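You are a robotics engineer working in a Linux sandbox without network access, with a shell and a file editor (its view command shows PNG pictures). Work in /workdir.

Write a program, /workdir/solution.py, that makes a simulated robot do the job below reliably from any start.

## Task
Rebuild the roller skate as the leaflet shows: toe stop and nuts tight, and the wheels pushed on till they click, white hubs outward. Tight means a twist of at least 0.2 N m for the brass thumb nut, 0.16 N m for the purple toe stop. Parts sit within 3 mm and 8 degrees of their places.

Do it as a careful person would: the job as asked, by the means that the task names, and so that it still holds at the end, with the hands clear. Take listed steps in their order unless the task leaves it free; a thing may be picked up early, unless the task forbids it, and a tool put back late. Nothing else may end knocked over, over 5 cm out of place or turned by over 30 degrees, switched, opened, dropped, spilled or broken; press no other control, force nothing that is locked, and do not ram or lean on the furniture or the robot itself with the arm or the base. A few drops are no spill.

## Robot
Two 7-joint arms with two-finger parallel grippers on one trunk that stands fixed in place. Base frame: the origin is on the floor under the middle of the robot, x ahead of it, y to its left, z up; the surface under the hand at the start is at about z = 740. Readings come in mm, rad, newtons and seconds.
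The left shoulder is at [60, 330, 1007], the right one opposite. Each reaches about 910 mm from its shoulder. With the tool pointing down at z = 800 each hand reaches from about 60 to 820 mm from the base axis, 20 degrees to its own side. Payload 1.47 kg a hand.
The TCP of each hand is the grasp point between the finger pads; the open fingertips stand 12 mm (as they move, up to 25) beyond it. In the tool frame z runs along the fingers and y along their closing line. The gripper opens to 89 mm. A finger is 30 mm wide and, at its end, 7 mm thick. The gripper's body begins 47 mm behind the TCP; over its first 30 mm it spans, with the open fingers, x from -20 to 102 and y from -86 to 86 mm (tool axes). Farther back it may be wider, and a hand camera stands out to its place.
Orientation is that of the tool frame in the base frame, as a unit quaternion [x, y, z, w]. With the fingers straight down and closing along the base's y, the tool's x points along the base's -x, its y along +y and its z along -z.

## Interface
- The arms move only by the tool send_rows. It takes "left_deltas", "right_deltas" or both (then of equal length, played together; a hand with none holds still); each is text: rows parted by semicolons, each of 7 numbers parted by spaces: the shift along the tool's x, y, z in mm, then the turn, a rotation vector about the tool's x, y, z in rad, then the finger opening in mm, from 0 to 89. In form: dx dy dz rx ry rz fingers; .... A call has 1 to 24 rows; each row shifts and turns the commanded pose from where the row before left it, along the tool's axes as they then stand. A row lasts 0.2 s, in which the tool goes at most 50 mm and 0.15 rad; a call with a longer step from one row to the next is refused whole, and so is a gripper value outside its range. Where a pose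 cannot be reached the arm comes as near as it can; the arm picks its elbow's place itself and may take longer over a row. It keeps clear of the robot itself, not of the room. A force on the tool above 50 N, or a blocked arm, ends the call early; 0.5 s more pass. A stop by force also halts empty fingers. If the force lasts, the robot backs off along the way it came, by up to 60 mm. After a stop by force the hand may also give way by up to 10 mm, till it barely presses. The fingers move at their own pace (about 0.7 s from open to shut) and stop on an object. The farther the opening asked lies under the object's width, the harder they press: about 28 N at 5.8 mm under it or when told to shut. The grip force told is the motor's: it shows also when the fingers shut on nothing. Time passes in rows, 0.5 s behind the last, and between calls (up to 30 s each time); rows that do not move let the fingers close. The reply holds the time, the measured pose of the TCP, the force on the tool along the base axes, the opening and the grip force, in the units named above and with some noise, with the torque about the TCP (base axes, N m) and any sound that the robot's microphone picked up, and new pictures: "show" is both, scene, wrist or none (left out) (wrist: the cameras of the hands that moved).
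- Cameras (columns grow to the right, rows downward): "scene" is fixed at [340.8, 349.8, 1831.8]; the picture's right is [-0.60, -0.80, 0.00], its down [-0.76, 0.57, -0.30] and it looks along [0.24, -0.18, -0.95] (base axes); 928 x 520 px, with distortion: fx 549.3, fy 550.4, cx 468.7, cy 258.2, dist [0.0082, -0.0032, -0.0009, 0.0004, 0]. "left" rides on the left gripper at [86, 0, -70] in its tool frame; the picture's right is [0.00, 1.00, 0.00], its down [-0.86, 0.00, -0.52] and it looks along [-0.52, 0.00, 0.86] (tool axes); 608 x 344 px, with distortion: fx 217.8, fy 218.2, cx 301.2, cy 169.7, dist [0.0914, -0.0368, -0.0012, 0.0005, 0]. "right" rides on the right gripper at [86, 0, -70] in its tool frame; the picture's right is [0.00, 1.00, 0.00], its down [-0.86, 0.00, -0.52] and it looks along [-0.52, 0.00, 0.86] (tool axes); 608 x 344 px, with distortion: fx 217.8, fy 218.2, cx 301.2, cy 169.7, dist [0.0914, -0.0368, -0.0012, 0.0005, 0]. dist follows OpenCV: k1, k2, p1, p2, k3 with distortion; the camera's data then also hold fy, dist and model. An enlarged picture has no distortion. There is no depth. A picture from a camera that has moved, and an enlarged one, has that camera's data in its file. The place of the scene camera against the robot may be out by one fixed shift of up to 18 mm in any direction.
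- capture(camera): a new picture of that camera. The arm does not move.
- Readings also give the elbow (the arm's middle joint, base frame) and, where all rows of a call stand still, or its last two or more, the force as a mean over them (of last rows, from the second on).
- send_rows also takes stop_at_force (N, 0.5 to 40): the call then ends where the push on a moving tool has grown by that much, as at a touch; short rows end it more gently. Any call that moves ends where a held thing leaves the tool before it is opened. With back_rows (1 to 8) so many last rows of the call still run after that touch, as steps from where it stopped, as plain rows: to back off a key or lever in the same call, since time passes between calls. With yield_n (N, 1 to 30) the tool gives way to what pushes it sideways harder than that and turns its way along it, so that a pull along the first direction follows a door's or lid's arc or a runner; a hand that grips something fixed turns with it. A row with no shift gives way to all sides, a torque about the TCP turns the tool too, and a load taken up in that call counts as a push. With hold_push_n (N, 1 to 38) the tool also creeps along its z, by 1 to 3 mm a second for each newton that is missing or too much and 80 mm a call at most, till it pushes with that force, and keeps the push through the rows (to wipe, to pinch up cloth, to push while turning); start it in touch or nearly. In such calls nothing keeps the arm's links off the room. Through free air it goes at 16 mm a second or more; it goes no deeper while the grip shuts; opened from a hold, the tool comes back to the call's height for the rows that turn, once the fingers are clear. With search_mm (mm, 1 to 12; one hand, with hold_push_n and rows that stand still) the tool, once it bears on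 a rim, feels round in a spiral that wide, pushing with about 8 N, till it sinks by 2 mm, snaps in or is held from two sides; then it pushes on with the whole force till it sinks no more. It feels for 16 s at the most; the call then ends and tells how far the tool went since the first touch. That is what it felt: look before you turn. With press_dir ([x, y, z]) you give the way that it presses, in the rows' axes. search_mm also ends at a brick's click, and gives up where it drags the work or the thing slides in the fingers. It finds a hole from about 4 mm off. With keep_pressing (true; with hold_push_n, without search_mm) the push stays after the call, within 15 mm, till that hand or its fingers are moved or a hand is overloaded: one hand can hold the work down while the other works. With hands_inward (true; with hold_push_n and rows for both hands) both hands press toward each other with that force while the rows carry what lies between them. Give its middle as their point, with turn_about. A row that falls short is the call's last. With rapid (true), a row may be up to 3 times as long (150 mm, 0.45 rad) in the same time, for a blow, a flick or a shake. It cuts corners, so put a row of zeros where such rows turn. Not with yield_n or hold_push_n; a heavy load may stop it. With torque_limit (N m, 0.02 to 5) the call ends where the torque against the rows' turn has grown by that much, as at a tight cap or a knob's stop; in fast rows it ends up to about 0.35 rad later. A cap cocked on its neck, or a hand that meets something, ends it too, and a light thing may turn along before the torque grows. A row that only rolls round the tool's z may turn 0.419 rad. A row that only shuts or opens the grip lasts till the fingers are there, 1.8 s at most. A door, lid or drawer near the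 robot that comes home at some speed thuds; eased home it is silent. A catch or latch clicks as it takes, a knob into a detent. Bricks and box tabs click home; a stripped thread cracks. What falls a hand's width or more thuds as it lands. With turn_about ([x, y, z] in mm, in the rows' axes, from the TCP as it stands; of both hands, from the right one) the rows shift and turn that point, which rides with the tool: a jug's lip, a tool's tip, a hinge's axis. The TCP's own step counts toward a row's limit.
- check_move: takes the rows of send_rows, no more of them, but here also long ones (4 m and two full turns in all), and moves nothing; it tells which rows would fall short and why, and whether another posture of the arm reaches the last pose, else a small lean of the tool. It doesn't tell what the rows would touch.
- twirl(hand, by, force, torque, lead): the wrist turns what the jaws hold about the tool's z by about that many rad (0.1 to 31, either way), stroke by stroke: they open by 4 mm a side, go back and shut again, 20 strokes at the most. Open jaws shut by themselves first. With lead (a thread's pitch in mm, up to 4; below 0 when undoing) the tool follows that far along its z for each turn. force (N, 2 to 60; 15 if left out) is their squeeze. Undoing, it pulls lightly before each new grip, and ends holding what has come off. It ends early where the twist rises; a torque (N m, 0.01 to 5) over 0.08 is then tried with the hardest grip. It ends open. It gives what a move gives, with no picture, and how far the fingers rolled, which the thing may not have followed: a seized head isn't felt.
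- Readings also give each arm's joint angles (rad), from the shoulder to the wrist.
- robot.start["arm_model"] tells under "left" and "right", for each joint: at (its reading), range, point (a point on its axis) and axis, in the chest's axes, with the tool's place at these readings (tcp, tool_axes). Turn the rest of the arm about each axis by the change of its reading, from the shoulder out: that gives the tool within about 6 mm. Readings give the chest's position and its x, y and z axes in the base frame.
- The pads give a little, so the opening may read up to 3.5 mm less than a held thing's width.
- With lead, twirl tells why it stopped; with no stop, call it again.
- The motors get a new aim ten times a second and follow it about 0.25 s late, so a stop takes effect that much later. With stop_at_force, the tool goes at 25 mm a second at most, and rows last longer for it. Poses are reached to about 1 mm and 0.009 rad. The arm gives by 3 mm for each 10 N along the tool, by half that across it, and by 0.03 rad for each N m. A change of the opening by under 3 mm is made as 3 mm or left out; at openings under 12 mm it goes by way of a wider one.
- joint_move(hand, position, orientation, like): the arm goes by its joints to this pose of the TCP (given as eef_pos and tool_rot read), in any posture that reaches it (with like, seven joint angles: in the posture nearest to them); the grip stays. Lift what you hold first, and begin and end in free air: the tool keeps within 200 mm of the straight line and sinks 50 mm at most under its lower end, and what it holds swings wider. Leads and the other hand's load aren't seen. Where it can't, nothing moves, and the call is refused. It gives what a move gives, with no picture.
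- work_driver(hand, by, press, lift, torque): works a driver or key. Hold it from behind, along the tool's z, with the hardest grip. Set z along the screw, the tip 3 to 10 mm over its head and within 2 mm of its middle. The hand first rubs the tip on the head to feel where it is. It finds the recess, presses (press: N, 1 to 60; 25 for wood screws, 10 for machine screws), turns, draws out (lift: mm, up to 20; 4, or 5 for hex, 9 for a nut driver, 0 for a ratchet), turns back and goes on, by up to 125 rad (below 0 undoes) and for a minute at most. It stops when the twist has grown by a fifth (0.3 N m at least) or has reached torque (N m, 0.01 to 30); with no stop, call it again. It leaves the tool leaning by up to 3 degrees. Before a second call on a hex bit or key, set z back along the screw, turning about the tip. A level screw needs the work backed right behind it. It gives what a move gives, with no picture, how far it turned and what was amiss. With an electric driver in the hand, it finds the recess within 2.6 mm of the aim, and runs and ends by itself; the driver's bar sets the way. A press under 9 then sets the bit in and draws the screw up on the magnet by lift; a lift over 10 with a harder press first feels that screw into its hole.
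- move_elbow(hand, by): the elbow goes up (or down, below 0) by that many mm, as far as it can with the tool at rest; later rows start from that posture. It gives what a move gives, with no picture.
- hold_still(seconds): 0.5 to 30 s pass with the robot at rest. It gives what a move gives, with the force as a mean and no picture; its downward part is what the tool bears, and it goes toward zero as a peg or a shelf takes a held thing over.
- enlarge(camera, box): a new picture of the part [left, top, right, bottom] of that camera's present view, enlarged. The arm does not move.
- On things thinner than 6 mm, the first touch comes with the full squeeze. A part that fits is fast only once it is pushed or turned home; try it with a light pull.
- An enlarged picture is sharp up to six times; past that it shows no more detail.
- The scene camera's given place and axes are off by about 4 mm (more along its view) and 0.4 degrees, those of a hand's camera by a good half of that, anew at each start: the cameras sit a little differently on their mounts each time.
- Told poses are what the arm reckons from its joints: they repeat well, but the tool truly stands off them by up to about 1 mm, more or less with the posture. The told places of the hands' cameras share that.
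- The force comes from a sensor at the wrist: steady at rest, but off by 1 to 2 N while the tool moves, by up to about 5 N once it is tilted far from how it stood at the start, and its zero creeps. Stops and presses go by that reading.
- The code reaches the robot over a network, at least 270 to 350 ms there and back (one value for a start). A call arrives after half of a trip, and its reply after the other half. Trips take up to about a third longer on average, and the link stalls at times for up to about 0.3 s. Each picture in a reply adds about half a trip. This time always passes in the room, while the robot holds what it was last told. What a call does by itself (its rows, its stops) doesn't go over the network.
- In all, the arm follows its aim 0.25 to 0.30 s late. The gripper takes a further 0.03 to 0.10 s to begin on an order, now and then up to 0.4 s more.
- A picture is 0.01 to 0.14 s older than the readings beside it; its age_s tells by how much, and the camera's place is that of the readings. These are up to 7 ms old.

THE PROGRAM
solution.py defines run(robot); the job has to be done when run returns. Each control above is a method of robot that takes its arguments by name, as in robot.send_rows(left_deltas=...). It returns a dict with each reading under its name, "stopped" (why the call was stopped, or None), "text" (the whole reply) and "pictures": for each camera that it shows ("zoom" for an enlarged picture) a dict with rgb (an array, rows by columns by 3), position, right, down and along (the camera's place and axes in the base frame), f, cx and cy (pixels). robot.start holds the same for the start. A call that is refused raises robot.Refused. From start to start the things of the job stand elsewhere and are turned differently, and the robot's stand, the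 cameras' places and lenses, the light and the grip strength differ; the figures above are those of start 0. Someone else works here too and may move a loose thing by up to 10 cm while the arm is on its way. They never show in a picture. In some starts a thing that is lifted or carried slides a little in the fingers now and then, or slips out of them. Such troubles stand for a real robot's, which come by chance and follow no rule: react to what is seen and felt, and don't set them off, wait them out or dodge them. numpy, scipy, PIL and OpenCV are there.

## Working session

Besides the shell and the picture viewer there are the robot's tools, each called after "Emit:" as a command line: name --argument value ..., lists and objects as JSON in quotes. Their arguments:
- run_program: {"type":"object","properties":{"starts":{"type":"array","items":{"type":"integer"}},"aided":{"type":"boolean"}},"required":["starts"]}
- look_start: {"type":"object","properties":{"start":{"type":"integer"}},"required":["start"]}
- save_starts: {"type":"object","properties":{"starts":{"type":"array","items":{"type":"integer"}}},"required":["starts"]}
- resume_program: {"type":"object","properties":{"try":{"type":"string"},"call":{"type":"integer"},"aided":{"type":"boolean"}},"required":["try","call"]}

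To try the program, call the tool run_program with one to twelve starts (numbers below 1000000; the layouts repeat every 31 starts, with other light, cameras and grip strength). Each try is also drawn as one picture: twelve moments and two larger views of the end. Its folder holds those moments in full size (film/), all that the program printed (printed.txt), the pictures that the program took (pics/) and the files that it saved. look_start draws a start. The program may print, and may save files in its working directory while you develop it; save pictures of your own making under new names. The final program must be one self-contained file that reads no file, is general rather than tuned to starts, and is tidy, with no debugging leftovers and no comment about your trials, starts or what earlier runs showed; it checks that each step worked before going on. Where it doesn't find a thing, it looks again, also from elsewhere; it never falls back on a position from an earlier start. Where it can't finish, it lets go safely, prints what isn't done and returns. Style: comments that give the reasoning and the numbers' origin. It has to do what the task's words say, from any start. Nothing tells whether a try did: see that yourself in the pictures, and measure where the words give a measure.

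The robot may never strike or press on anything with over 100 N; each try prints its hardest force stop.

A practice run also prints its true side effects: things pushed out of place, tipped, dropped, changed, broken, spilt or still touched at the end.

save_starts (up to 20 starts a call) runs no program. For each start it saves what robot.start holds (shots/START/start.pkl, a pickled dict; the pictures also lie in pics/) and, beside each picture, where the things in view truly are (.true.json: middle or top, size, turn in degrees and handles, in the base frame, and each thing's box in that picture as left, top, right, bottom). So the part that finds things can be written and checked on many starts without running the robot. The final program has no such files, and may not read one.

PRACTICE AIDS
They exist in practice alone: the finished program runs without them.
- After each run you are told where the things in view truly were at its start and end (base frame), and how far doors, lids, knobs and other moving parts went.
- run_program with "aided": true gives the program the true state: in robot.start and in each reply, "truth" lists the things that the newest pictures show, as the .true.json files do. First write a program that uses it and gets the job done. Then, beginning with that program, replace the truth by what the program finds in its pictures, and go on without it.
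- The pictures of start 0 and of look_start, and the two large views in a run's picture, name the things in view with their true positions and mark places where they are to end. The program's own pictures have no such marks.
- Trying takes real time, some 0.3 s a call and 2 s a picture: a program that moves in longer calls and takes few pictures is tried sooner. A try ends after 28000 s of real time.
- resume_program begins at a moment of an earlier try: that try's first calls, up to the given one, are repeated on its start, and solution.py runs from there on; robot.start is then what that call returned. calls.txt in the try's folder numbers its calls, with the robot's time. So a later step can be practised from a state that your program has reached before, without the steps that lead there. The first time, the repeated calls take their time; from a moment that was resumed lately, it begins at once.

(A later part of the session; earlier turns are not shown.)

```bash
cd /workdir/dev; cat arm.py
```

```text
# ---------------------------------------------------------------- the arms

class Trouble(Exception):
    """A step that did not work out, but may be tried again."""


class Defeat(Exception):
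    """What ends the job."""


class Chain:
    """An arm's joints as robot.start gives them. It works on whole stacks of postures at once."""

    def __init__(self, start, name):
        model = start['arm_model'][name]
        chest = pose(start['chest position'], np.transpose(start['chest axes']))
        self.rest = np.array(model['at'])
        self.low, self.high = np.transpose(model['range'])
        self.points = apply(chest, model['point'])
        self.axes = unit(np.array(model['axis']) @ chest[:3, :3].T)
        self.tool = chest @ pose(model['tcp'], spin(rotvec_of(np.transpose(model['tool_axes']))))
        self.shoulder = self.points[0]
        self.length = np.linalg.norm(self.points[[3, 4]] - self.points[[1, 3]], axis=1).sum()

    def forward(self, q):
        """The tool's poses, and each joint's point and axis."""
        T, points, axes = np.tile(np.eye(4), (len(q), 1, 1)), [], []
        for point, axis, angles in zip(self.points, self.axes, (q - self.rest).T):
            points.append(T[:, :3, :3] @ point + T[:, :3, 3])
            axes.append(T[:, :3, :3] @ axis)
            link = np.tile(np.eye(4), (len(q), 1, 1))
            link[:, :3, :3] = Rotation.from_rotvec(angles[:, None] * axis).as_matrix()
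            link[:, :3, 3] = point - link[:, :3, :3] @ point
            T = T @ link
        return T @ self.tool, np.stack(points, 1), np.stack(axes, 1)

    def solve(self, targets):
        """Elbow-up postures for these tool poses, and by how many mm each misses."""
        out = targets[:, :3, 3] - 200 * targets[:, :3, 2] - self.shoulder
        q = np.tile([0, 0.2, 0, 1.6, 0, 1.0, 0], (len(targets), 1))
        q[:, 0] = np.arctan2(out[:, 1], out[:, 0]) * np.sign(self.axes[0, 2])
        T, _, axes = self.forward(q)
        between = T[:, :3, :3].transpose(0, 2, 1) @ targets[:, :3, :3]
        roll = np.arctan2(between[:, 1, 0] - between[:, 0, 1], between[:, 0, 0] + between[:, 1, 1])
        q[:, 6] = roll * np.sign(axes[0, 6] @ T[0, :3, 2])
        for pull in np.r_[np.full(22, 0.15), np.zeros(8)]:
            T, points, axes = self.forward(q)
            error = np.c_[(targets[:, :3, 3] - T[:, :3, 3]) / 300,
                          rotvec_of(targets[:, :3, :3] @ T[:, :3, :3].transpose(0, 2, 1))]
            Jt = np.concatenate([np.cross(axes, T[:, None, :3, 3] - points) / 300, axes], 2)
            J = Jt.transpose(0, 2, 1)
            untwist = -pull * q * (0, 0, 1, 0, 1, 0, 0)  # the spare freedom keeps upper arm and forearm untwisted
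            rest = error[..., None] - J @ untwist[..., None]
            step = untwist + (Jt @ np.linalg.solve(J @ Jt + 2e-3 * np.eye(6), rest))[..., 0]
            step *= np.minimum(1, 0.4 / np.maximum(np.abs(step).max(1, keepdims=True), 1e-9))
            q = np.clip(q + step, self.low, self.high)
        return q, 300 * np.linalg.norm(error, axis=1)


class Arm:
    """One arm with its gripper and camera. T is the measured pose of the tool, `aim` the commanded one."""

    def __init__(self, robot, name):
        self.robot, self.name = robot, name
        self.chain = Chain(robot.start, name)
        self.clicks = 0
        self.read(robot.start)
        self.aim, self.opening = self.T, OPEN
        self.lens = robot.start['pictures'][name]
        self.mount = self.told_mount = inverse(self.T) @ camera_of(self.lens)

    def read(self, reply):
        own = {key[len(self.name) + 1:]: value for key, value in reply.items() if key.startswith(self.name)}
        self.T = pose(own['eef_pos'], Rotation.from_quat(own['tool_rot']).as_matrix())
        self.joints, self.gap = np.array(own['joint angles']), own['finger_gap']
        self.force, self.torque = np.array(own['wrist_force']), np.array(own['torque'])
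        self.stopped = reply['stopped']
        self.clicks += any(text.startswith('heard') and ('snap' in text or 'click' in text)
                           for text in reply['text'].splitlines())
        trace(self, reply)  #D

    def send(self, rows, **options):
        text = '; '.join(' '.join(f'{n:.4f}' for n in (*row, self.opening)) for row in rows)
        self.read(self.robot.send_rows(**{f'{self.name}_deltas': text}, **options))

    def move(self, *poses, step=40.0, turn=0.13, rest=True, **options):
        """Commands the tool through these poses in straight lines; returns why it stopped early, if it did."""
        rows, aim = [], self.aim
        for first, last in zip((aim,) + poses, poses):
            shift, rotvec = last[:3, 3] - first[:3, 3], rotvec_of(last[:3, :3] @ first[:3, :3].T)
            n = max(1, math.ceil(max(np.linalg.norm(shift) / step, np.linalg.norm(rotvec) / turn)))
            for k in range(1, n + 1):
                row = inverse(aim) @ pose(first[:3, 3] + shift * k / n, spin(rotvec * k / n) @ first[:3, :3])
                # The robot rounds rows to 0.1 mm; rounding here lets the next row make up for it.
                rows.append(np.r_[row[:3, 3].round(1), rotvec_of(row[:3, :3]).round(4)])
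                aim = aim @ pose(rows[-1][:3], spin(rows[-1][3:]))
        if rest and (np.linalg.norm(rows[-1][:3]) > 12 or np.linalg.norm(rows[-1][3:]) > 0.15):
            rows += [np.zeros(6)] * 2  # after a fast row the arm needs 0.9 s to come to rest
        for first in range(0, len(rows), 24):
            self.send(rows[first:first + 24], **options)
            if self.stopped:
                break
        self.aim = self.T if self.stopped else aim
        return self.stopped

    def press(self, direction, rows, **options):
        """Goes along `direction`, at 3 mm a row, till it pushes with 6 N; eases off and returns where it got."""
        free = self.force
        self.send([np.zeros(6)] * rows, hold_push_n=6, press_dir=(direction @ self.T[:3, :3]).tolist(), **options)
        reached = self.T
        self.ease(free)
        return reached

    def ease(self, free):
        """Gives way till the force reads as it did in free air, so that the hand won't spring when it lets go."""
        for _ in range(5):
            self.aim, load = self.T, self.force - free
            if np.linalg.norm(load) < 2.5:
                return
            self.move(shifted(self.aim, 0.4 * load), rest=False)
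        self.aim = self.T

    def swing(self, T):
        """Goes by the joints, which also untwists the arm."""
        like = self.chain.solve(T[None])[0][0]
        try:
            self.read(self.robot.joint_move(hand=self.name, position=T[:3, 3].tolist(), like=like.tolist(),
                                            orientation=Rotation.from_matrix(T[:3, :3]).as_quat().tolist()))
            self.aim = self.T if self.stopped else T
        except self.robot.Refused as refusal:
            print('REFUSED', refusal)  #D
            self.move(T)  # both ends are high up, so the straight way is free too

    def fingers(self, opening):
        self.opening = opening
        self.send([np.zeros(6)])

    def view_from(self, T, picture=None):
        """The hand's camera with the tool at T; without a picture it serves to tell what would be seen."""
        return View(picture or self.lens, T @ self.mount, [s.moved(T) for s in finger_solids(self.gap, 0.8)])

    def look(self, points=None):
        """A new picture of the hand's camera, enlarged so as just to hold these points if any are given."""
        if points is None:
            picture = self.robot.capture(camera=self.name)['pictures'][self.name]
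        else:
            picture = enlarged(self.robot, self.name, self.view_from(self.T), points)
        self.T = camera_of(picture) @ inverse(self.told_mount)  # the arm creeps by up to 1 mm after a move
        return self.view_from(self.T, picture)

    def find_camera(self):
        """The camera sits a few mm off its told place; its own fingertips, which are known, show by how much."""
        self.fingers(44)
        shape, tip = pads_shape(self.gap), fingertip(self.gap)
        view = self.look(apply(self.T, [(x, y, tip + z) for x in (-19, 19) for y in (-35, 35) for z in (-20, 5)]))
        view.screens, along = [], view.axes[2]
        starts = [search(shape, shifted(self.T, depth * along), view, 7, across=along)[0][1] for depth in range(-6, 7, 3)]
        score, T = best_fit(shape, starts, [view], (3, 3, 3, FIXED, FIXED, FIXED), reach=10)
        print('calib', self.name, round(score, 2), (self.T[:3, 3] - T[:3, 3]) @ self.T[:3, :3]); save_fit('pads', view, [(shape, T)])  #D
        if score > 0.35:
            self.mount = inverse(T) @ self.T @ self.mount
        return score > 0.35


def enlarged(robot, camera, view, points):
    uv = view.project(points)
    low, high = uv.min(0), uv.max(0)
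    half = view.size / 2 * np.clip(((high - low) / view.size).max(), 1 / 6, 1)  # sharp up to six times
    middle = np.clip((low + high) / 2, half, view.size - half)
    corners = np.r_[middle - half, middle + half]
    return robot.enlarge(camera=camera, box=[int(n) for n in corners])['pictures']['zoom']


def around(point, radius):
    """The corners of an octahedron: enough to frame a ball in a picture."""
    return point + radius * np.r_[np.eye(3), -np.eye(3)]
```

```bash
cd /workdir/dev; cat plan.py
```

```text
# ---------------------------------------------------------------- grips and places

def tilted(azimuth, tilt):
    """Fingers down, then leaning by `tilt` toward the camera's side, which lies along `azimuth`."""
    return spin(azimuth * Z) @ np.diag([1.0, -1, -1]) @ spin(tilt * Y)


def rim_grips(kind, low):
    """Grips across a part that lies flat, with the fingers' lowest corner `low` mm over its underside.

    A grip is (cost, the tool's pose in the part's frame). Leaning gives the reach that the far kingpin
    needs, and at about 40 degrees the camera looks straight down on the part.
    """
    grips = []
    for tilt in range(0, 51, 10):
        R = tilted(0, rad(tilt))
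        corner = np.array([tilt / 7.5 - 6, 0, low - kind.height / 2])
        grips.append((((tilt - 38) / 25) ** 2, pose(corner - R @ (-15, 0, fingertip(kind.width)), R)))
    return grips


def tread_grips():
    """Across the tread from the white side, so that the push runs through the middle of the pads."""
    return [(((tilt - 55) / 40) ** 2, pose(-4 * R[:, 2], R))
            for tilt in (45, 55, 65, 77, 90) for R in [tilted(0, -rad(tilt))]]


def tube_grips(leans, rolls):
    """On either end of the truck's tube, beside its block, where the fingers pass the kingpin and its ring."""
    grips = []
    for end, lean, roll in itertools.product((-1, 1), leans, rolls):
        R = spin(rad(roll) * Y) @ tilted(-end * math.pi / 2, rad(lean))
        at = np.array([AXLE_X, end * (28.5 + abs(lean) / 10), AXLE_Z])
        grips.append((((lean - 10) / 30) ** 2 + (roll / 35) ** 2, pose(at - (fingertip(TRUCK.width) - 7) * R[:, 2], R)))
    return grips


def all_round_grips():
    """Across a round part, up to its middle, from every side: for one that has toppled."""
    return [(3.0, pose(-fingertip(30) * R[:, 2], R)) for tilt in range(-180, 180, 15) for R in [tilted(0, rad(tilt))]]


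# A washer stands free on its peg and overhangs its seat, so the fingers may reach below it. The others
# lie on the board and come to lie on something wider. The toe stop's cone ends 11.5 mm up.
GRIPS = {WASHER: rim_grips(WASHER, -2.5), ORANGE: rim_grips(ORANGE, 2.7), BLUE: rim_grips(BLUE, 2.7),
         NUT: rim_grips(NUT, 2.7), TOE_STOP: rim_grips(TOE_STOP, 12), WHEEL: tread_grips(),
         TRUCK: tube_grips(range(-10, 31, 10), range(-40, 41, 10))}
# For parts that have been moved or dropped.
MORE_GRIPS = {kind: grips + all_round_grips() for kind, grips in GRIPS.items()}
MORE_GRIPS[WASHER] += rim_grips(WASHER, 1.2)
MORE_GRIPS[TRUCK] = tube_grips(range(-20, 41, 20), range(-180, 180, 15))
TURN_STEP = rad(10)
TURNS = [pose(R=spin(k * TURN_STEP * Z)) for k in range(36)]
Thread = collections.namedtuple('Thread', 'twist pitch length')  # the task's twist (N m); the rest as measured
THREADS = {NUT: Thread(0.2, 1.5, 8.7), TOE_STOP: Thread(0.16, 1.8, 7.3)}
SPREAD = 20.0   # how much wider than a part the fingers come at it
LET_GO = 11.0   # and how much wider they leave it, where there is less room


def turns_of(kind):
    """The turns about its own axis that leave a part as it was."""
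    return TURNS[:1] if kind is TRUCK else TURNS


class Part:
    """T is None while the part is in a hand or missing; it is then looked for from `near` outward."""

    def __init__(self, kind, T):
        self.kind, self.T, self.near, self.home, self.slot = kind, T, T[:3, 3], T, None

    def solids(self):
        return self.kind.shape.placed(self.T)


class Slot:
    """A part's place on its `host` (the skate, or the truck in another slot), and the pin it slides onto.

    T is the seated part's pose on the host; it comes in along its own z and meets the pin `entry` mm before.
    """

    def __init__(self, name, kind, T, entry, host=None):
        self.name, self.kind, self.T, self.entry, self.host = f'{name} {kind.name}'.strip(), kind, T, entry, host
        self.part = None
        radius, flat = {TOE_STOP: (4.0, 3.0), WHEEL: (3.8, 3.0)}.get(kind, (4.87, 4.0))
        end = entry - kind.height / 2
        self.pin = Shape([post(radius, end - 11, end - 1.3), post(flat, end - 2, end, drawn=False)], [(0, 0, end, flat)])
        self.pin_end = np.array([0, 0, end])


def leaflet():
    """The slots in the leaflet's order. Within a step the far one comes first, while the way to it is free."""
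    slots = [Slot('', TOE_STOP, pose((STUD_X, 0, BOSS_TOP + TOE_STOP.height / 2)), STUD_TOP - BOSS_TOP)]
    z = SEAT_TOP
    for layer, kind in (('lower ', WASHER), ('', ORANGE), ('', TRUCK), ('', BLUE), ('upper ', WASHER), ('', NUT)):
        for end, yaw in (('rear', 0), ('front', math.pi)):  # both pivots point away from the skate's middle
            slots.append(Slot(layer + end, kind, pose((KINGPIN_X[end], 0, z + kind.height / 2), spin(yaw * Z)),
                              KINGPIN_TOP - z))
        z += kind.height
    for truck in [s for s in slots if s.kind is TRUCK]:
        for side in (1, -1):
            T = pose((AXLE_X, side * (WHEEL_SEAT + WHEEL.height / 2), AXLE_Z), frame(side * Y))
            hand = 'left' if side * truck.T[1, 1] > 0 else 'right'
            slots.append(Slot(f'{truck.name.split()[0]} {hand}', WHEEL, T, AXLE_END - WHEEL_SEAT, truck))
    return slots


def hand_points(narrow, wide):
    """Points on the hand with its fingers at two openings, and the room that each of them needs.

    Errors are about 1 mm at the fingertips and grow toward the wrist, whose outline is known less well.
    """
    points = np.concatenate([skin(finger_solids(narrow)[::4], 7), skin(finger_solids(wide)[::4], 7),
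                             skin(finger_solids(wide), 16), skin(HAND_BODY, 24)])
    return points, 1 + 0.06 * np.maximum(fingertip(wide) - 15 - points[:, 2], 0)


class Planner:
    """Rates tool poses for one arm among the given solids: the lower the better, inf if impossible."""

    def __init__(self, arm, solids, outward):
        self.arm, self.solids, self.outward = arm, solids, outward
        reach = np.array([np.abs(s.T[:3, :3]) @ s.half for s in solids])
        middles = np.array([s.T[:3, 3] for s in solids])
        self.lows, self.highs = middles - reach, middles + reach

    def strain(self, poses):
        """The cost of reaching each pose, and the elbow's and the wrist's place there."""
        chain = self.arm.chain
        q, miss = chain.solve(poses)
        joints = chain.forward(q)[1]
        spare = chain.length - np.linalg.norm(joints[:, 4] - chain.shoulder, axis=1)
        room = np.minimum(q - chain.low, chain.high - q).min(1)
        cost = (20 / np.maximum(spare, 1)) ** 2 + (0.25 / np.maximum(room, 0.01)) ** 2 + 0.2 * (q[:, [2, 4]] ** 2).sum(1)
        return np.where((miss < 1) & (spare > 8) & (room > 0.12), cost, np.inf), joints[:, 3:5]

    def crowding(self, T, limbs, hand, way):
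        """The cost of how near the hand comes to things at T, and on the way there (a list of shifts)."""
        local, needs = hand
        points = apply(T, local)
        # What stands behind the kit (the leaflet, leaning back) is not measured: keep out of there if possible.
        beyond = ((points - T[:3, 3]) @ (self.outward - 0.4 * Z)).max()
        radii, needs = np.r_[np.zeros(len(local)), np.full(5, 65)], np.r_[needs, np.full(5, 12)]
        points, ample = np.r_[points, np.linspace(*limbs, 5)], (radii + 4 * needs)[:, None]
        room = 4.0  # in units of the need; more than this counts as ample
        for shift in way:
            # Only points that come near a solid's bounding box are worth measuring.
            lows, highs = points + shift - ample, points + shift + ample
            for k in np.flatnonzero(((self.lows < highs.max(0)) & (self.highs > lows.min(0))).all(1)):
                near = np.flatnonzero(lows[:, 2] < self.highs[k, 2])
                near = near[((lows[near] < self.highs[k]) & (highs[near] > self.lows[k])).all(1)]
                if len(near):
                    room = min(room, ((self.solids[k].distance(points[near] + shift) - radii[near]) / needs[near]).min())
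                if room <= 1:
                    return np.inf
        return 3 / room ** 2 + max(0, beyond - 35) / 25

    def room_for(self, points):
        """How far these points are from the nearest solid, if that is under 10 mm."""
        near = ((self.lows < points.max(0) + 10) & (self.highs > points.min(0) - 10)).all(1)
        return min((self.solids[k].distance(points).min() for k in np.flatnonzero(near)), default=10.0)

    def best(self, poses, hand, way, extra=0.0):
        """For each row of poses the cheapest one, as (cost, its index). `way` must be free; its end in reach."""
        flat = poses.reshape(-1, 4, 4)
        costs, limbs = self.strain(flat)
        costs += 0.3 * self.strain(flat + pose(way[-1]) - np.eye(4))[0]
        found = []
        for row, row_costs, row_limbs in zip(poses, costs.reshape(len(poses), -1) + extra, limbs.reshape(len(poses), -1, 2, 3)):
            best = (np.inf, 0)
            for k in row_costs.argsort():
                if row_costs[k] + 0.8 >= best[0]:
                    break
                best = min(best, (row_costs[k] + self.crowding(row[k], row_limbs[k], hand, way), k))
            found.append(best)
        return found

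    def widest(self, poses, hand, way):
        """For each row of poses round a thread the longest free arc, as (cost, its first index, its angle)."""
        costs, limbs = self.strain(poses.reshape(-1, 4, 4))
        found = []
        for row, row_costs, row_limbs in zip(poses, costs.reshape(len(poses), -1), limbs.reshape(len(poses), -1, 2, 3)):
            middle = row_costs.argmin()
            ends = []
            for direction in (1, -1):
                n = -1
                while n < 10:  # 100 degrees either way: the last joint then stays well inside its range
                    k = (middle + direction * (n + 1)) % len(row)
                    if row_costs[k] > 3 or self.crowding(row[k], row_limbs[k], hand, way) > 3:
                        break
                    n += 1
                ends.append(n)
            arc = sum(ends) * TURN_STEP
            found.append((8 / arc if arc > 0.8 else np.inf, (middle + ends[0]) % len(row), arc))
        return found
```

```bash
cd /workdir/dev; sed -n 1,290p job.py
```

```text
# ---------------------------------------------------------------- the bench

class Bench:
    """What stands where on the table, and how the arms get about over it."""

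    def __init__(self, robot):
        self.robot = robot
        self.arms = [Arm(robot, 'left'), Arm(robot, 'right')]
        self.busy = None        # the arm that is over the work
        self.skate = None       # its pose
        self.boards = []        # their poses
        self.fixtures = [box((-2000, 2000), (-2000, 2000), (0, TABLE_Z))]
        self.parts = []

    def over_pins(self):
        return self.skate[2, 3] + KINGPIN_TOP

    def top_under(self, point):
        on_board = any(s.distance(np.r_[point[:2], TABLE_Z + 1]) < 0 for s in self.fixtures)
        return TABLE_Z + BOARD_THICKNESS * on_board

    def high(self):
        """A height of the TCP from which a joint move, which may sink 50 mm, clears the kingpins."""
        return self.over_pins() + 85

    def rise(self, arm):
        """Straight up, and at the end a little inward, for reach."""
        up = self.high() - arm.aim[2, 3]
        if up > 3:
            inward = unit((arm.chain.shoulder - arm.aim[:3, 3]) * (1, 1, 0))
            first = shifted(arm.aim, max(up - 45, 0) * Z)
            arm.move(first, shifted(first, min(up, 45) * (Z + 0.6 * inward)), rest=False)

    def park(self, arm, aside=45):
        """Out of the other arm's way: as high as at the start, and some degrees to its own side of the skate."""
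        azimuth = bearing(self.skate[:3, 3] - arm.chain.shoulder) + math.copysign(rad(aside), arm.chain.shoulder[1])
        at = arm.chain.shoulder + 420 * spin(azimuth * Z)[:, 0]
        arm.swing(pose((at[0], at[1], TABLE_Z + 370), tilted(azimuth, 0.5)))

    def use(self, arm):
        """Lifts the arm that worked last, and parks it if it is the other one's turn."""
        if self.busy:
            self.rise(self.busy)
            if self.busy is not arm:
                self.park(self.busy)
        self.busy = arm

    def overlook(self, point):
        """Brings the nearer hand's camera high above the point, leaning so as to look past the fingers."""
        arm = min(self.arms, key=lambda a: np.linalg.norm(point - a.chain.shoulder))
        self.use(arm)
        way = (point - arm.chain.shoulder) * (1, 1, 0)
        R = tilted(bearing(way), 0.45)
        at = arm.chain.shoulder + unit(way) * min(np.linalg.norm(way), 700) - R @ arm.mount[:3, 3]
        arm.swing(pose((at[0], at[1], self.high()), R))
        if arm.opening < OPEN:
            arm.fingers(OPEN)
        return arm

    # ------------------------------------------------------------ finding the kit

    def survey(self):
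        """Finds boards and toe stop roughly by their colours, then measures everything from close above."""
        views = [View(picture) for picture in self.robot.start['pictures'].values()]
        spots = [spot for view in views for spot in spot_boards(view)]
        for aside in (45, 25, 60):  # the arms hide things, so all three cameras look again with the arms elsewhere
            self.skate = self.between(spots)
            for arm in self.arms:
                self.park(arm, aside)
            views += [View(self.robot.capture(camera=name)['pictures'][name]) for name in ('scene', 'left', 'right')]
            spots += [spot for view in views[-3:] for spot in spot_boards(view)]
            if {side for _, _, side in spots} == {-1, 1}:
                break
        for arm in self.arms:
            arm.find_camera()
        self.skate = self.between(spots)
        self.find_skate()
        for side in (1, -1):
            self.find_board([T for _, T, s in sorted(spots, key=lambda spot: -spot[0]) if s == side], side)
        purple = [p for view in views for p in blobs(view, 'purple', TABLE_Z + 20, 600, 2500)]
        toe_stop = Part(TOE_STOP, pose(min(purple, key=lambda p: np.linalg.norm(p - self.skate[:3, 3]),
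                                           default=self.skate[:3, 3])))
        self.parts.append(toe_stop)
        self.hunt(toe_stop)

    def between(self, spots):
        """Where to look for the skate first: between the boards, or else a board's length beside the one."""
        best = {side: T for _, T, side in sorted(spots, key=lambda spot: spot[0])}
        points = [apply(T, (0, -300 * side * (len(best) == 1), 0)) for side, T in best.items()]
        points = points or [arm.T[:3, 3] + 300 * X for arm in self.arms]
        return pose(np.r_[np.mean(points, 0)[:2], TABLE_Z + PLATE_HEIGHT])

    def find_skate(self):
        first = self.skate[:3, 3]
        across = np.cross(Z, unit(first * (1, 1, 0)))
        for aside in (0, 120, -120, 240, -240):
            point = first + aside * across
            arm = self.overlook(point)
            guesses = [pose(point, spin(yaw * Z)) for yaw in np.radians(np.arange(0, 360, 4))]
            _, T = recognise(SKATE, guesses, [arm.look()], 140, (4, 4, 3, 0.002, 0.002, 0.05))
            views = [arm.look(around(apply(T, (x, 0, 25)), 75)) for x in (-65, 55)]
            score, T = best_fit(SKATE, [shifted(T, h * Z) for h in (-3, 0, 3)], views, (3, 3, 3, 0.002, 0.002, 0.02))
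            print('skate', round(score, 2), T[:3, 3], deg(T)); [save_fit('skate', v, [(SKATE, T)], f'{score:.2f}') for v in views]  #D
            if score > 0.45:
                self.skate = T
                return
        raise Defeat('the skate is not to be seen')

    def find_board(self, spots, side):
        """Fits a board with all that is on it; a part that is not where it should be shows when it is taken."""
        parts, board = board_layout(side)
        whole = Shape(board.solids + [s for kind, T in parts for s in kind.shape.placed(T)])
        for spot in spots[:4]:
            # From beyond the wheels the camera sees their hubs as well.
            arm = self.overlook(apply(spot, (-55, side * 60, 0)))
            view = arm.look(apply(spot, [(x, side * y, 0) for x in (-175, 65) for y in (-170, 180)]))
            guesses = [turned(spot, yaw * Z, spot[:3, 3]) for yaw in np.radians(np.arange(-10, 11, 1.5))]
            score, T = recognise(whole, guesses, [view], 40, (4, 4, 0.3, FIXED, FIXED, 0.03))
            print('board', side, round(score, 2), T[:3, 3], deg(T)); save_fit('board', view, [(whole, T)], f'{score:.2f}')  #D
            if score > 0.35:
                self.boards.append(T)
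                self.fixtures += board.placed(T)
                self.parts += [Part(kind, white_side_out(view, T @ P) if kind is WHEEL else T @ P) for kind, P in parts]
                return
        raise Defeat('a board of parts is not to be seen')

    def hunt(self, part):
        """Finds a loose part however it lies: round where it was last, then all over the table."""
        part.T = None
        near = np.r_[part.near[:2], TABLE_Z + BOARD_THICKNESS]
        # A look covers 300 mm and more, so that these overlap and see behind the skate for each other.
        grid = [apply(self.skate, (x, y, -PLATE_HEIGHT + BOARD_THICKNESS)) for x in (-170, 30) for y in range(-450, 451, 180)]
        for point in [near] + sorted(grid, key=lambda p: np.linalg.norm(p - near)):
            arm = self.overlook(point)
            view = arm.look(around(point, 150))
            part.T = self.pick_out(arm, view, part.kind, point)
            if part.T is not None:
                part.near = part.T[:3, 3]
                return
        raise Defeat(f'a {part.kind.name} is not to be found')

    def pick_out(self, arm, view, kind, point):
        """The pose of a stray part of this kind in the picture, borne out by two enlarged looks; or None."""
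        def stray(T):
            return (view.inside(view.project(T[:3, 3]), 10) and shows_colour(view, kind, T) and
                    all(np.linalg.norm(p.T[:2, 3] - T[:2, 3]) > 15 for p in self.parts if p.T is not None and not p.slot))
        score, T = recognise(kind.shape, kind.lies(point), [view], 220, (3, 3, 3, 0.1, 0.1, 0.1), 6, stray)
        print('  stray', kind.name, round(score, 2), T is not None and (T[:3, 3], T[:3, 2])); save_fit('stray ' + kind.name, view, [(kind.shape, T)] if score else [], f'{score:.2f}')  #D
        if score < 0.3:
            return None
        # How it lies shows only when enlarged. Most likely it rests on the table or a board, whose heights are known.
        along = (T[:3, 3] - view.eye) / (T[2, 3] - view.eye[2])
        top = self.top_under(T[:3, 3])
        lies = kind.lies(T[:3, 3] + (top - point[2]) * along - (T[2, 3] - point[2]) * Z)
        frame_points = around(T[:3, 3], 25 + np.linalg.norm(kind.skin, axis=1).max())
        level = (3, 3, 0.5) + (0.1 if kind is TRUCK else 0.01,) * 2 + (0.1,)
        views = [arm.look(frame_points)]
        _, T = recognise(kind.shape, lies, views, 9, level, 3, stray)
        if T is None:
            return None
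        # Step aside along the part's hole if that lies level, which shows a wheel's hub; never away from the shoulder.
        inward = (arm.chain.shoulder - arm.T[:3, 3]) * (1, 1, 0)
        aside = unit(T[:3, 2] * (1, 1, 0) if abs(T[2, 2]) < 0.5 else np.cross(Z, inward))
        arm.move(shifted(arm.aim, (T[:3, 3] - view.eye) * (1, 1, 0) + math.copysign(150, aside @ inward) * aside + 0.1 * inward))
        views.append(arm.look(frame_points))
        score, T = recognise(kind.shape, lies, views, 9, level, 3, stray)
        free = best_fit(kind.shape, [shifted(T, h * along) for h in range(0, 31, 5)], views, (3, 3, 5, 0.2, 0.2, 0.2), reach=12)
        print('  two looks', round(score, 2), T[:3, 3], T[:3, 2], 'free', round(free[0], 2), free[1][:3, 3], free[1][:3, 2]); [save_fit('stray2 ' + kind.name, v, [(kind.shape, T)], f'{score:.2f}') for v in views]  #D
        if free[0] > score + 0.08:  # it leans on something, or stands on a peg
            score, T = free
        if score < 0.33:
            return None
        return white_side_out(views[1], T) if kind is WHEEL else upright(kind, T)


def upright(kind, T):
    """Washers, cushions and nuts are alike on both sides, so whichever is up counts as their top."""
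    return T @ pose(R=spin(math.pi * X)) if len(kind.ups) == 2 and T[2, 2] < 0 else T


# ---------------------------------------------------------------- the job

Plan = collections.namedtuple('Plan', 'cost arm grip pick place arc')


class Job(Bench):
    def __init__(self, robot):
        super().__init__(robot)
        self.slots = leaflet()
        self.holding = None     # the part in the busy hand, and its pose in the tool's frame
        self.failed = []        # the plans that went wrong for the present slot

    # ------------------------------------------------------------ planning

    def seat(self, slot):
        """The pose of a part that sits in the slot."""
        if slot.host is None:
            return self.skate @ slot.T
        return (slot.host.part.T if slot.host.part else self.seat(slot.host)) @ slot.T

    def planner(self, arm, up_to=None, without=None):
        """A planner among all that is known; the slots `up_to` this one count as filled."""
        solids = self.fixtures + SKATE.placed(self.skate)
        solids += [s for part in self.parts if part.T is not None and part is not without for s in part.solids()]
        for slot in self.slots[:self.slots.index(up_to) + 1] if up_to else ():
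            solids += [] if slot.part else slot.kind.shape.placed(self.seat(slot))
        return Planner(arm, solids, self.skate[:3, 0])

    def picks(self, arm, part, grips):
        """For each grip, the cost of taking the part so and the part's pose that goes with it."""
        kind = part.kind
        stands = [part.T @ turn for turn in turns_of(kind)]
        poses = np.array([[T @ grip for T in stands] for _, grip in grips])
        way = [h * Z for h in np.linspace(0, self.over_pins() + 50 - part.T[2, 3], 7)]
        found = self.planner(arm).best(poses, hand_points(kind.width + 6, kind.width + SPREAD), way)
        return [(own + cost + 2 * sum(plan.arm is arm and plan.grip is grip for plan in self.failed), stands[k])
                for (own, grip), (cost, k) in zip(grips, found)]

    def places(self, arm, slot, grips):
        """For each grip, the cost of fitting the part so, its turn in the slot, and the arc of a screwing stroke."""
        kind, seat, planner = slot.kind, self.seat(slot), self.planner(arm, slot)
        turns = turns_of(kind)
        poses = np.array([[seat @ turn @ grip for turn in turns] for _, grip in grips])
        hand = hand_points(kind.width + 6, kind.width + LET_GO)
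        if kind in THREADS:
            up = THREADS[kind].length * Z
            return [(cost, turns[k], arc) for cost, k, arc in planner.widest(poses + pose(up) - np.eye(4), hand, [-up])]
        way = [h * seat[:3, 2] for h in np.linspace(0, slot.entry + 15, 3)]
        if kind is WHEEL:
            way += [way[-1] + h * Z for h in (30, 65)]
        return [(cost, turns[k], 0.0) for cost, k in planner.best(poses, hand, way)]

    def choose(self, slot, grips):
        """The part for this slot and its plan, such that the like parts still suit the like slots."""
        parts = [p for p in self.parts if p.kind is slot.kind and not p.slot]
        slots = [s for s in self.slots if s.kind is slot.kind and not s.part]
        picks = {arm: [self.picks(arm, part, grips) for part in parts] for arm in self.arms}
        places = {arm: [self.places(arm, s, grips) for s in slots] for arm in self.arms}
        plans = [[min((Plan(pick[0] + place[0], arm, grip, pick[1], *place[1:]) for arm in self.arms
                       for (_, grip), pick, place in zip(grips, picks[arm][i], places[arm][j])),
                      key=lambda plan: plan.cost) for j in range(len(slots))] for i in range(len(parts))]
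        costs = np.minimum([[plan.cost for plan in row] for row in plans], 1e3)
        costs[:, 0] *= 1.01  # between equals the present slot gets the easier part
        i = linear_sum_assignment(costs.T)[1][0]
        return parts[i], plans[i][0]

    def rests(self, arm, part, grips):
        """For each grip, the cost of laying the part down in a free place and a handy way up, and its pose there."""
        kind, planner = part.kind, self.planner(arm, without=part)
        if kind is WHEEL:  # back onto a pair of rails, either way round
            rests = [(0, shifted(p.home @ pose(R=spin(flip * X)) @ turn, 2 * Z))
                     for p in self.parts if p.kind is WHEEL for flip in (0, math.pi) for turn in TURNS]
        else:  # on the free strip along a board's middle, from a little above
            rests = [(8 * rank + drop / 3, kind.lying(up, apply(board, (-48, y, drop)), yaw))
                     for rank, up in enumerate(kind.ups) for board in self.boards for y in (-70, 70) for drop in (2, 9)
                     for yaw in bearing(board[:3, 0]) + np.radians(np.arange(0, 360, 30))]
        rests = [(cost, T) for cost, T in rests if planner.room_for(apply(T, kind.skin)) > 1]
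        if not rests:
            return [(np.inf, None)] * len(grips)
        poses = np.array([[T @ grip for _, T in rests] for _, grip in grips])
        way = [h * Z for h in np.linspace(0, 200, 5)]
        found = planner.best(poses, hand_points(kind.width + 6, kind.width + LET_GO), way, [cost for cost, _ in rests])
        return [(cost, rests[k][1]) for cost, k in found]

    # ------------------------------------------------------------ taking and carrying

    def take(self, part, plan):
        """Looks at the part from close above, where it may have been moved from just now, and grips it."""
        arm, kind = plan.arm, part.kind
        self.use(arm)
        grip, outline = plan.pick @ plan.grip, apply(plan.pick, kind.skin)
        part.T = None
        arm.swing(shifted(grip, (self.high() - grip[2, 3]) * Z))
        arm.opening = kind.width + SPREAD
        # The fingers stop above the tallest part, a wheel on a board, and go on from there by feel.
        lowest = apply(grip, skin(finger_solids(kind.width), 30))[:, 2].min()
        arm.move(shifted(grip, (TABLE_Z + 78 - lowest) * Z))
        view = arm.look(np.concatenate([outline + 10 * d for d in (X, -X, Y, -Y)]))
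        guesses = [T for _, T in search(kind.shape, plan.pick, view, 12, count=2)]
        yaw = 0.05 if abs(plan.pick[2, 2]) < 0.9 or kind is TRUCK else FIXED
        score, T = best_fit(kind.shape, guesses, [view], (3, 3, 1.5, FIXED, FIXED, yaw))
        print('  pick', kind.name, round(score, 2), T is not None and (T[:3, 3], T[:3, 3] - plan.pick[:3, 3], deg(T @ inverse(plan.pick)))); save_fit('pick ' + kind.name, view, [(kind.shape, T)] if score else [], f'{score:.2f}')  #D
        if score < 0.3 or not shows_colour(view, kind, T):
            raise Trouble(f'the {kind.name} is not where it was')
        # One picture tells the distance less well than the known height does.
        T = shifted(T, (T[:3, 3] - view.eye) * (plan.pick[2, 3] - T[2, 3]) / (T[2, 3] - view.eye[2]))
        grip = T @ plan.grip
        if kind is WASHER and lowest > outline[:, 2].min():  # off its peg it is so low that the tips must brush the top
```

```bash
cd /workdir/dev; sed -n 290,545p job.py
```

```text
        if kind is WASHER and lowest > outline[:, 2].min():  # off its peg it is so low that the tips must brush the top
            grip = shifted(grip, -1.5 * Z)
        if arm.move(shifted(grip, (TABLE_Z + 68 - lowest) * Z), grip, stop_at_force=5) and arm.T[2, 3] > grip[2, 3] + 2:
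            self.failed.append(plan)
            raise Trouble(f'the fingers met something over the {kind.name}')
        arm.fingers(0)
        if abs(arm.gap + 1 - kind.width) > 3:
            self.failed.append(plan)
            arm.fingers(kind.width + SPREAD)
            raise Trouble(f'the fingers closed to {arm.gap} mm on the {kind.name}')
        self.holding = part, inverse(arm.T) @ T

    def check_hold(self):
        arm, (part, _) = self.busy, self.holding
        part.near = arm.T[:3, 3]
        if arm.gap < part.kind.width - 5:
            self.holding = None
            raise Trouble(f'the {part.kind.name} slipped out of the fingers')

    def carry(self, goal):
        """Straight up off the peg, over the kingpins, and down to the goal."""
        arm, (part, held) = self.busy, self.holding
        load = np.r_[apply(held, part.kind.skin), skin(finger_solids(part.kind.width), 30)]

        def raised(T):
            return shifted(T, max(self.over_pins() + 18 - apply(T, load)[:, 2].min(), 0) * Z)
        start, end = raised(arm.aim), raised(goal)
        # Half way it takes the turn of the joints' half way, so that the last joint never runs into its stop.
        half = arm.chain.forward((arm.joints + arm.chain.solve(end[None])[0]) / 2)[0][0]
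        middle = raised(pose((start[:3, 3] + end[:3, 3]) / 2, half[:3, :3]))
        stopped = arm.move(shifted(arm.aim, 5 * Z), shifted(arm.aim, 18 * Z), start, middle, end, goal)
        self.check_hold()
        if stopped:
            raise Trouble(f'the way with the {part.kind.name} ended early: {stopped}')

    def lay_down(self, rest):
        arm, (part, held) = self.busy, self.holding
        self.carry(shifted(rest, 25 * Z) @ inverse(held))
        arm.move(rest @ inverse(held), stop_at_force=4)
        arm.fingers(part.kind.width + LET_GO)
        self.holding, part.near = None, rest[:3, 3]

    def turn_over(self, part):
        """For a part that lies so that no grip suits its slot: lays it down again in a handier way."""
        grips = MORE_GRIPS[part.kind]
        plan = min((Plan(pick[0] + rest[0], arm, grip, pick[1], rest[1], 0.0) for arm in self.arms for (_, grip), pick, rest
                    in zip(grips, self.picks(arm, part, grips), self.rests(arm, part, grips))), key=lambda plan: plan.cost)
        if plan.cost == np.inf:
            raise Defeat(f'a {part.kind.name} lies where the fingers cannot get at it')
        print(f'== turn over {part.kind.name}: {plan.arm.name} cost {plan.cost:.2f} z {(plan.pick @ plan.grip)[:3, 2]} -> {(plan.place @ plan.grip)[:3, 2]} at {plan.place[:3, 3]}')  #D
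        self.take(part, plan)
        self.lay_down(plan.place)

    def empty_hand(self):
        """After a mishap: what the hand still holds goes back onto a board."""
        if self.holding:
            part, held = self.holding
            cost, rest = self.rests(self.busy, part, [(0, inverse(held))])[0]
            if cost == np.inf:
                raise Defeat(f'there is no place to put the {part.kind.name} down')
            self.lay_down(rest)

    # ------------------------------------------------------------ fitting

    def sight_pose(self, slot, turn):
        """The tool's pose with the part just off the pin, and shifted aside till the camera sees the pin's end."""
        seat, grip = self.seat(slot), inverse(self.holding[1])
        near = shifted(seat @ turn, (slot.entry + 12) * seat[:3, 2])
        rim = apply(seat, slot.pin_end + circle(np.zeros(3), np.eye(3), 7, 3)[0])
        forward = unit(np.cross((near @ grip)[:3, 1], seat[:3, 2]))
        for aside in range(0, 37, 3):
            for angle in (0, 0.5, -0.5, 1, -1, 1.57, -1.57, math.pi):
                T = shifted(near, aside * spin(angle * seat[:3, 2]) @ forward)
                view = self.busy.view_from(T @ grip)
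                if not any(s.hides(view.eye, rim).any() for s in slot.kind.shape.placed(T) + view.screens):
                    return T @ grip
        return near @ grip

    def sight(self, slot):
        """Measures the held part and its pin in one picture, so that the errors of arm and camera cancel."""
        arm, (part, held), kind, seat = self.busy, self.holding, slot.kind, self.seat(slot)
        shape, host = (TRUCK.shape, slot.host.part.T) if slot.host else (SKATE, self.skate)
        points = [apply(arm.T @ held, kind.skin) + 7 * d for d in (X, -X, Y, -Y)] + [around(apply(seat, slot.pin_end), 16)]
        view = arm.look(np.concatenate(points + [around(host[:3, 3], 18)] * (kind is WHEEL)))

        # Mostly the part sits as it was gripped. If it has slid, then between the pads and round their middle.
        guess, (_, closing, along) = arm.T @ held, arm.T[:3, :3].T
        guesses = [guess] + [T for _, T in search(kind.shape, guess, view, 8, across=view.axes[2])]
        score, T = best_fit(kind.shape, guesses, [view], (1.5, 1.5, 0.15, 0.004, 0.004, 0.004), axes=view.axes.T)
        pads = arm.T[:3, 3] + (fingertip(arm.gap) - 8) * along
        guesses += [G for tilt in (-0.2, -0.1, 0, 0.1, 0.2) for sag in (0, 6) for _, G in search(
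            kind.shape, shifted(turned(guess, tilt * closing, pads), -sag * Z), view, 10, across=view.axes[2])]
        slid = best_fit(kind.shape, guesses, [view], (4, 0.5, 4, 0.03, 0.15, 0.03), axes=arm.T[:3, :3], reach=14)
        print('  held', round(score, 2), (inverse(guess) @ T)[:3, 3], deg(inverse(guess) @ T), 'slid', round(slid[0], 2), (inverse(guess) @ slid[1])[:3, 3], deg(inverse(guess) @ slid[1]))  #D
        if slid[0] > score + 0.06:
            score, T = slid
        if score < 0.25:
            save_fit('unseen ' + slot.name, view, [(kind.shape, T)])  #D
            raise Trouble(f'the {kind.name} is not to be made out in the hand')
        self.holding = part, inverse(arm.T) @ T

        screens = kind.shape.placed(T) + [s for p in self.parts if p.slot not in (None, slot.host) for s in p.solids()]
        guesses = [host] + [G for _, G in search(shape, host, view, 4, screens)]
        host_score, host = best_fit(shape, guesses, [view], (2, 2, 1.5, 0.002, 0.002, 0.01), screens)
        seat = host @ slot.T
        pin_score, pin = best_fit(slot.pin, [seat], [view], (0.7, 0.7, 0.1, FIXED, FIXED, FIXED), screens,
                                  reach=6, axes=seat[:3, :3])
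        print('  host', round(host_score, 2), seat[:3, 3] - self.seat(slot)[:3, 3], 'pin', round(pin_score, 2), pin[:3, 3] - seat[:3, 3]); save_fit('sight ' + slot.name, view, [(kind.shape, T), (shape, host, screens), (slot.pin, pin, screens)], f'{score:.2f} {host_score:.2f} {pin_score:.2f}')  #D
        return pin if pin_score > 0.3 else seat

    def slide_on(self, slot, turn):
        """Slides the held part along its pin till it bears on its seat or thread; returns the seat as sighted."""
        arm = self.busy
        self.carry(self.sight_pose(slot, turn))
        for _ in range(3):
            seat = self.sight(slot) @ turn
            held, out = self.holding[1], seat[:3, 2]
            arm.move(*[shifted(seat, (slot.entry + h) * out) @ inverse(held) for h in (9, 3)], step=8)
            self.check_hold()
            # Heights are measured to about 1.5 mm. A thread begins at the pin's end; a wheel clicks in the last 2 mm.
            enough = slot.entry + 1.5 if slot.kind in THREADS else 4 if slot.kind is WHEEL else 2.5
            short = np.inf
            if slot.kind not in THREADS:
                short = (inverse(seat) @ arm.press(-out, int(slot.entry / 3) + 6) @ held)[2, 3]
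                print('  pressed', round(short, 2), (inverse(seat) @ arm.T @ held)[:3, 3])  #D
                self.check_hold()
            if short > enough:  # it is caught on a rim, or has to be centred on its thread: feel round
                short = (inverse(seat) @ arm.press(-out, 2, search_mm=3) @ held)[2, 3]
                print('  felt', round(short, 2), (inverse(seat) @ arm.T @ held)[:3, 3])  #D
                self.check_hold()
            if short <= enough:
                return seat
            arm.move(shifted(arm.aim, (slot.entry + 12 - short) * out), self.sight_pose(slot, turn), step=8)
            self.check_hold()
        raise Trouble(f'the {slot.kind.name} does not go onto its pin')

    def screw(self, slot, plan, seat):
        """Clockwise strokes about the pin: quick ones till the part is snug, then a slow one to the twist."""
        arm, kind, axis, grip = plan.arm, slot.kind, seat[:3, 3], inverse(self.holding[1])
        tight, pitch, height = THREADS[kind]

        def stroke(first, last, turn, press, **options):
            angles = np.linspace(first, last, math.ceil(abs(last - first) / turn) + 1)[1:]
            # The hand follows the thread down, but keeps the fingertips off what lies under the part.
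            heights = np.maximum(height - pitch * np.maximum(angles - first, 0) / (2 * math.pi), 1.2) - press
            return arm.move(*[shifted(turned(seat, -a * Z, axis), h * Z) @ grip for a, h in zip(angles, heights)],
                            turn=turn + 0.01, **options)

        def twist():
            return arm.torque[2] + np.cross(arm.T[:3, 3] - axis, arm.force)[2] / 1000
        # It aims well over the task's twist, as the reading is rough; lower again if the pads slip before that.
        aim, snug, unloaded = tight + 0.11, False, 0.0
        for k in range(math.ceil((height / pitch + 3) * 2 * math.pi / plan.arc) + 4):
            if snug:
                stopped = stroke(0, min(plan.arc, 1.2), 0.05, 0.5, torque_limit=max(aim - (twist() - unloaded), 0.1))
            else:
                stopped = stroke(0, plan.arc, 0.13 if height > pitch else 0.08, 1.0, torque_limit=0.14)
            turn = (inverse(seat) @ arm.T @ inverse(grip))[:3, :3] @ spin(plan.arc / 2 * Z)
            angle = plan.arc / 2 - rotvec_of(turn)[2]
            print('  stroke', k, 'snug' if snug else '', round(aim, 2), round(height, 2), bool(stopped), round(math.degrees(angle)), (inverse(seat) @ arm.T @ inverse(grip))[:3, 3], 'F', arm.force, 'twist', round(twist() - unloaded, 3), arm.gap)  #D
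            if snug and stopped and 'torque' in stopped:
                return
            aim = max(aim - 0.03 * snug, tight + 0.04)
            snug, height, grip = bool(stopped), height - pitch * angle / (2 * math.pi), plan.grip
            arm.fingers(kind.width + LET_GO)
            stroke(angle, 0, 0.28, 0, rapid=True)
            unloaded = twist()
            arm.fingers(0)
            self.check_hold()
        self.let_go(slot, seat)
        raise Defeat(f'the {kind.name} does not get tight')

    def push_home(self, out):
        """Pushes against `out` harder step by step till it clicks, giving way to what pushes back sideways."""
        arm = self.busy
        start, free, clicks = arm.T[:3, 3], arm.force, arm.clicks
        for _ in range(24):
            push = arm.force @ out
            sideways = arm.force - push * out
            print('  push', round((start - arm.T[:3, 3]) @ out, 2), round(push, 1), sideways)  #D
            if (arm.clicks > clicks and not PROBE) or push > 43 or (start - arm.T[:3, 3]) @ out > 6:
                break
            # The arm gives 0.3 to 1 mm a newton, so a step stays under the robot's own stop at 50 N.
            step = min(4 if np.linalg.norm(sideways) < 4 else 2, 0.3 * (48 - push))
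            arm.move(shifted(arm.aim, 0.45 * sideways - step * out))
        arm.move(arm.T)
        arm.ease(free)
        return arm.clicks > clicks

    def push_with_fingertips(self, seat):
        """For a wheel that is stiffer than the pads can hold (about 35 N): the shut fingers' corner on its hub."""
        arm, out, R = self.busy, seat[:3, 2], self.busy.aim[:3, :3]
        arm.move(shifted(arm.aim, 20 * out))
        arm.fingers(0)
        on_hub = pose(apply(seat, (0, 0, WHEEL.height / 2)) - R @ (15, 0, fingertip(0)), R)
        arm.move(shifted(on_hub, 12 * out), step=11)
        arm.press(-out, 10)
        clicked = self.push_home(out)
        arm.move(shifted(arm.aim, 15 * out))
        arm.fingers(WHEEL.width + LET_GO)
        return clicked

    def let_go(self, slot, seat):
        arm = self.busy
        arm.fingers(slot.kind.width + LET_GO)
        self.holding = None
        arm.move(shifted(arm.aim, (35 if slot.kind is WHEEL else 30) * seat[:3, 2]), step=11)

    def check_seated(self, slot, part, seat):
        """Sees in a picture that the part sits in its place."""
        kind = slot.kind
        view = self.busy.look(np.concatenate([apply(seat, kind.skin) + 5 * d for d in (X, -X, Y, -Y)]))
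        screens = [s for p in self.parts if p.slot for s in p.solids()] + SKATE.placed(self.skate)
        guesses = [seat] + [T for _, T in search(kind.shape, seat, view, 5, screens)]
        score, T = best_fit(kind.shape, guesses, [view], (2, 2, 2, 0.03, 0.03, 0.03), screens)
        print('  seated', round(score, 2), (inverse(seat) @ T)[:3, 3], deg(inverse(seat) @ T)); save_fit('seated ' + slot.name, view, [(kind.shape, T, screens)], f'{score:.2f}')  #D
        if score < 0.2:
            raise Trouble(f'the {kind.name} is not on its pin')
        part.T, part.slot, slot.part = T if kind is TRUCK else seat, slot, part

    def attempt(self, slot):
        for part in self.parts:
            if part.T is None:
                self.hunt(part)
        part, plan = self.choose(slot, GRIPS[slot.kind])
        if plan.cost > 15:
            part, plan = self.choose(slot, MORE_GRIPS[slot.kind])
        if plan.cost == np.inf:
            self.turn_over(part)
            return
        print(f'== {slot.name}: {plan.arm.name} cost {plan.cost:.2f} from {part.T[:3, 3]} z {(plan.pick @ plan.grip)[:3, 2]} -> {(self.seat(slot) @ plan.place @ plan.grip)[:3, 2]} arc {math.degrees(plan.arc):.0f}')  #D
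        self.take(part, plan)
        self.failed.append(plan)
        seat = self.slide_on(slot, plan.place)
        if slot.kind in THREADS:
            self.screw(slot, plan, seat)
        loose = slot.kind is WHEEL and not self.push_home(seat[:3, 2])
        self.let_go(slot, seat)
        if loose and not self.push_with_fingertips(seat):
            print(f'Not done: the {slot.name} was pushed with over 40 N, but no click was heard.')
        self.check_seated(slot, part, seat)

    def fill(self, slot):
        self.failed = []
        for _ in range(8):
            try:
                self.empty_hand()
                self.attempt(slot)
            except Trouble as trouble:
                print(f'{slot.name}: {trouble}; trying again')
            if slot.part:
                return
        raise Defeat(f'the {slot.name} could not be fitted')
```

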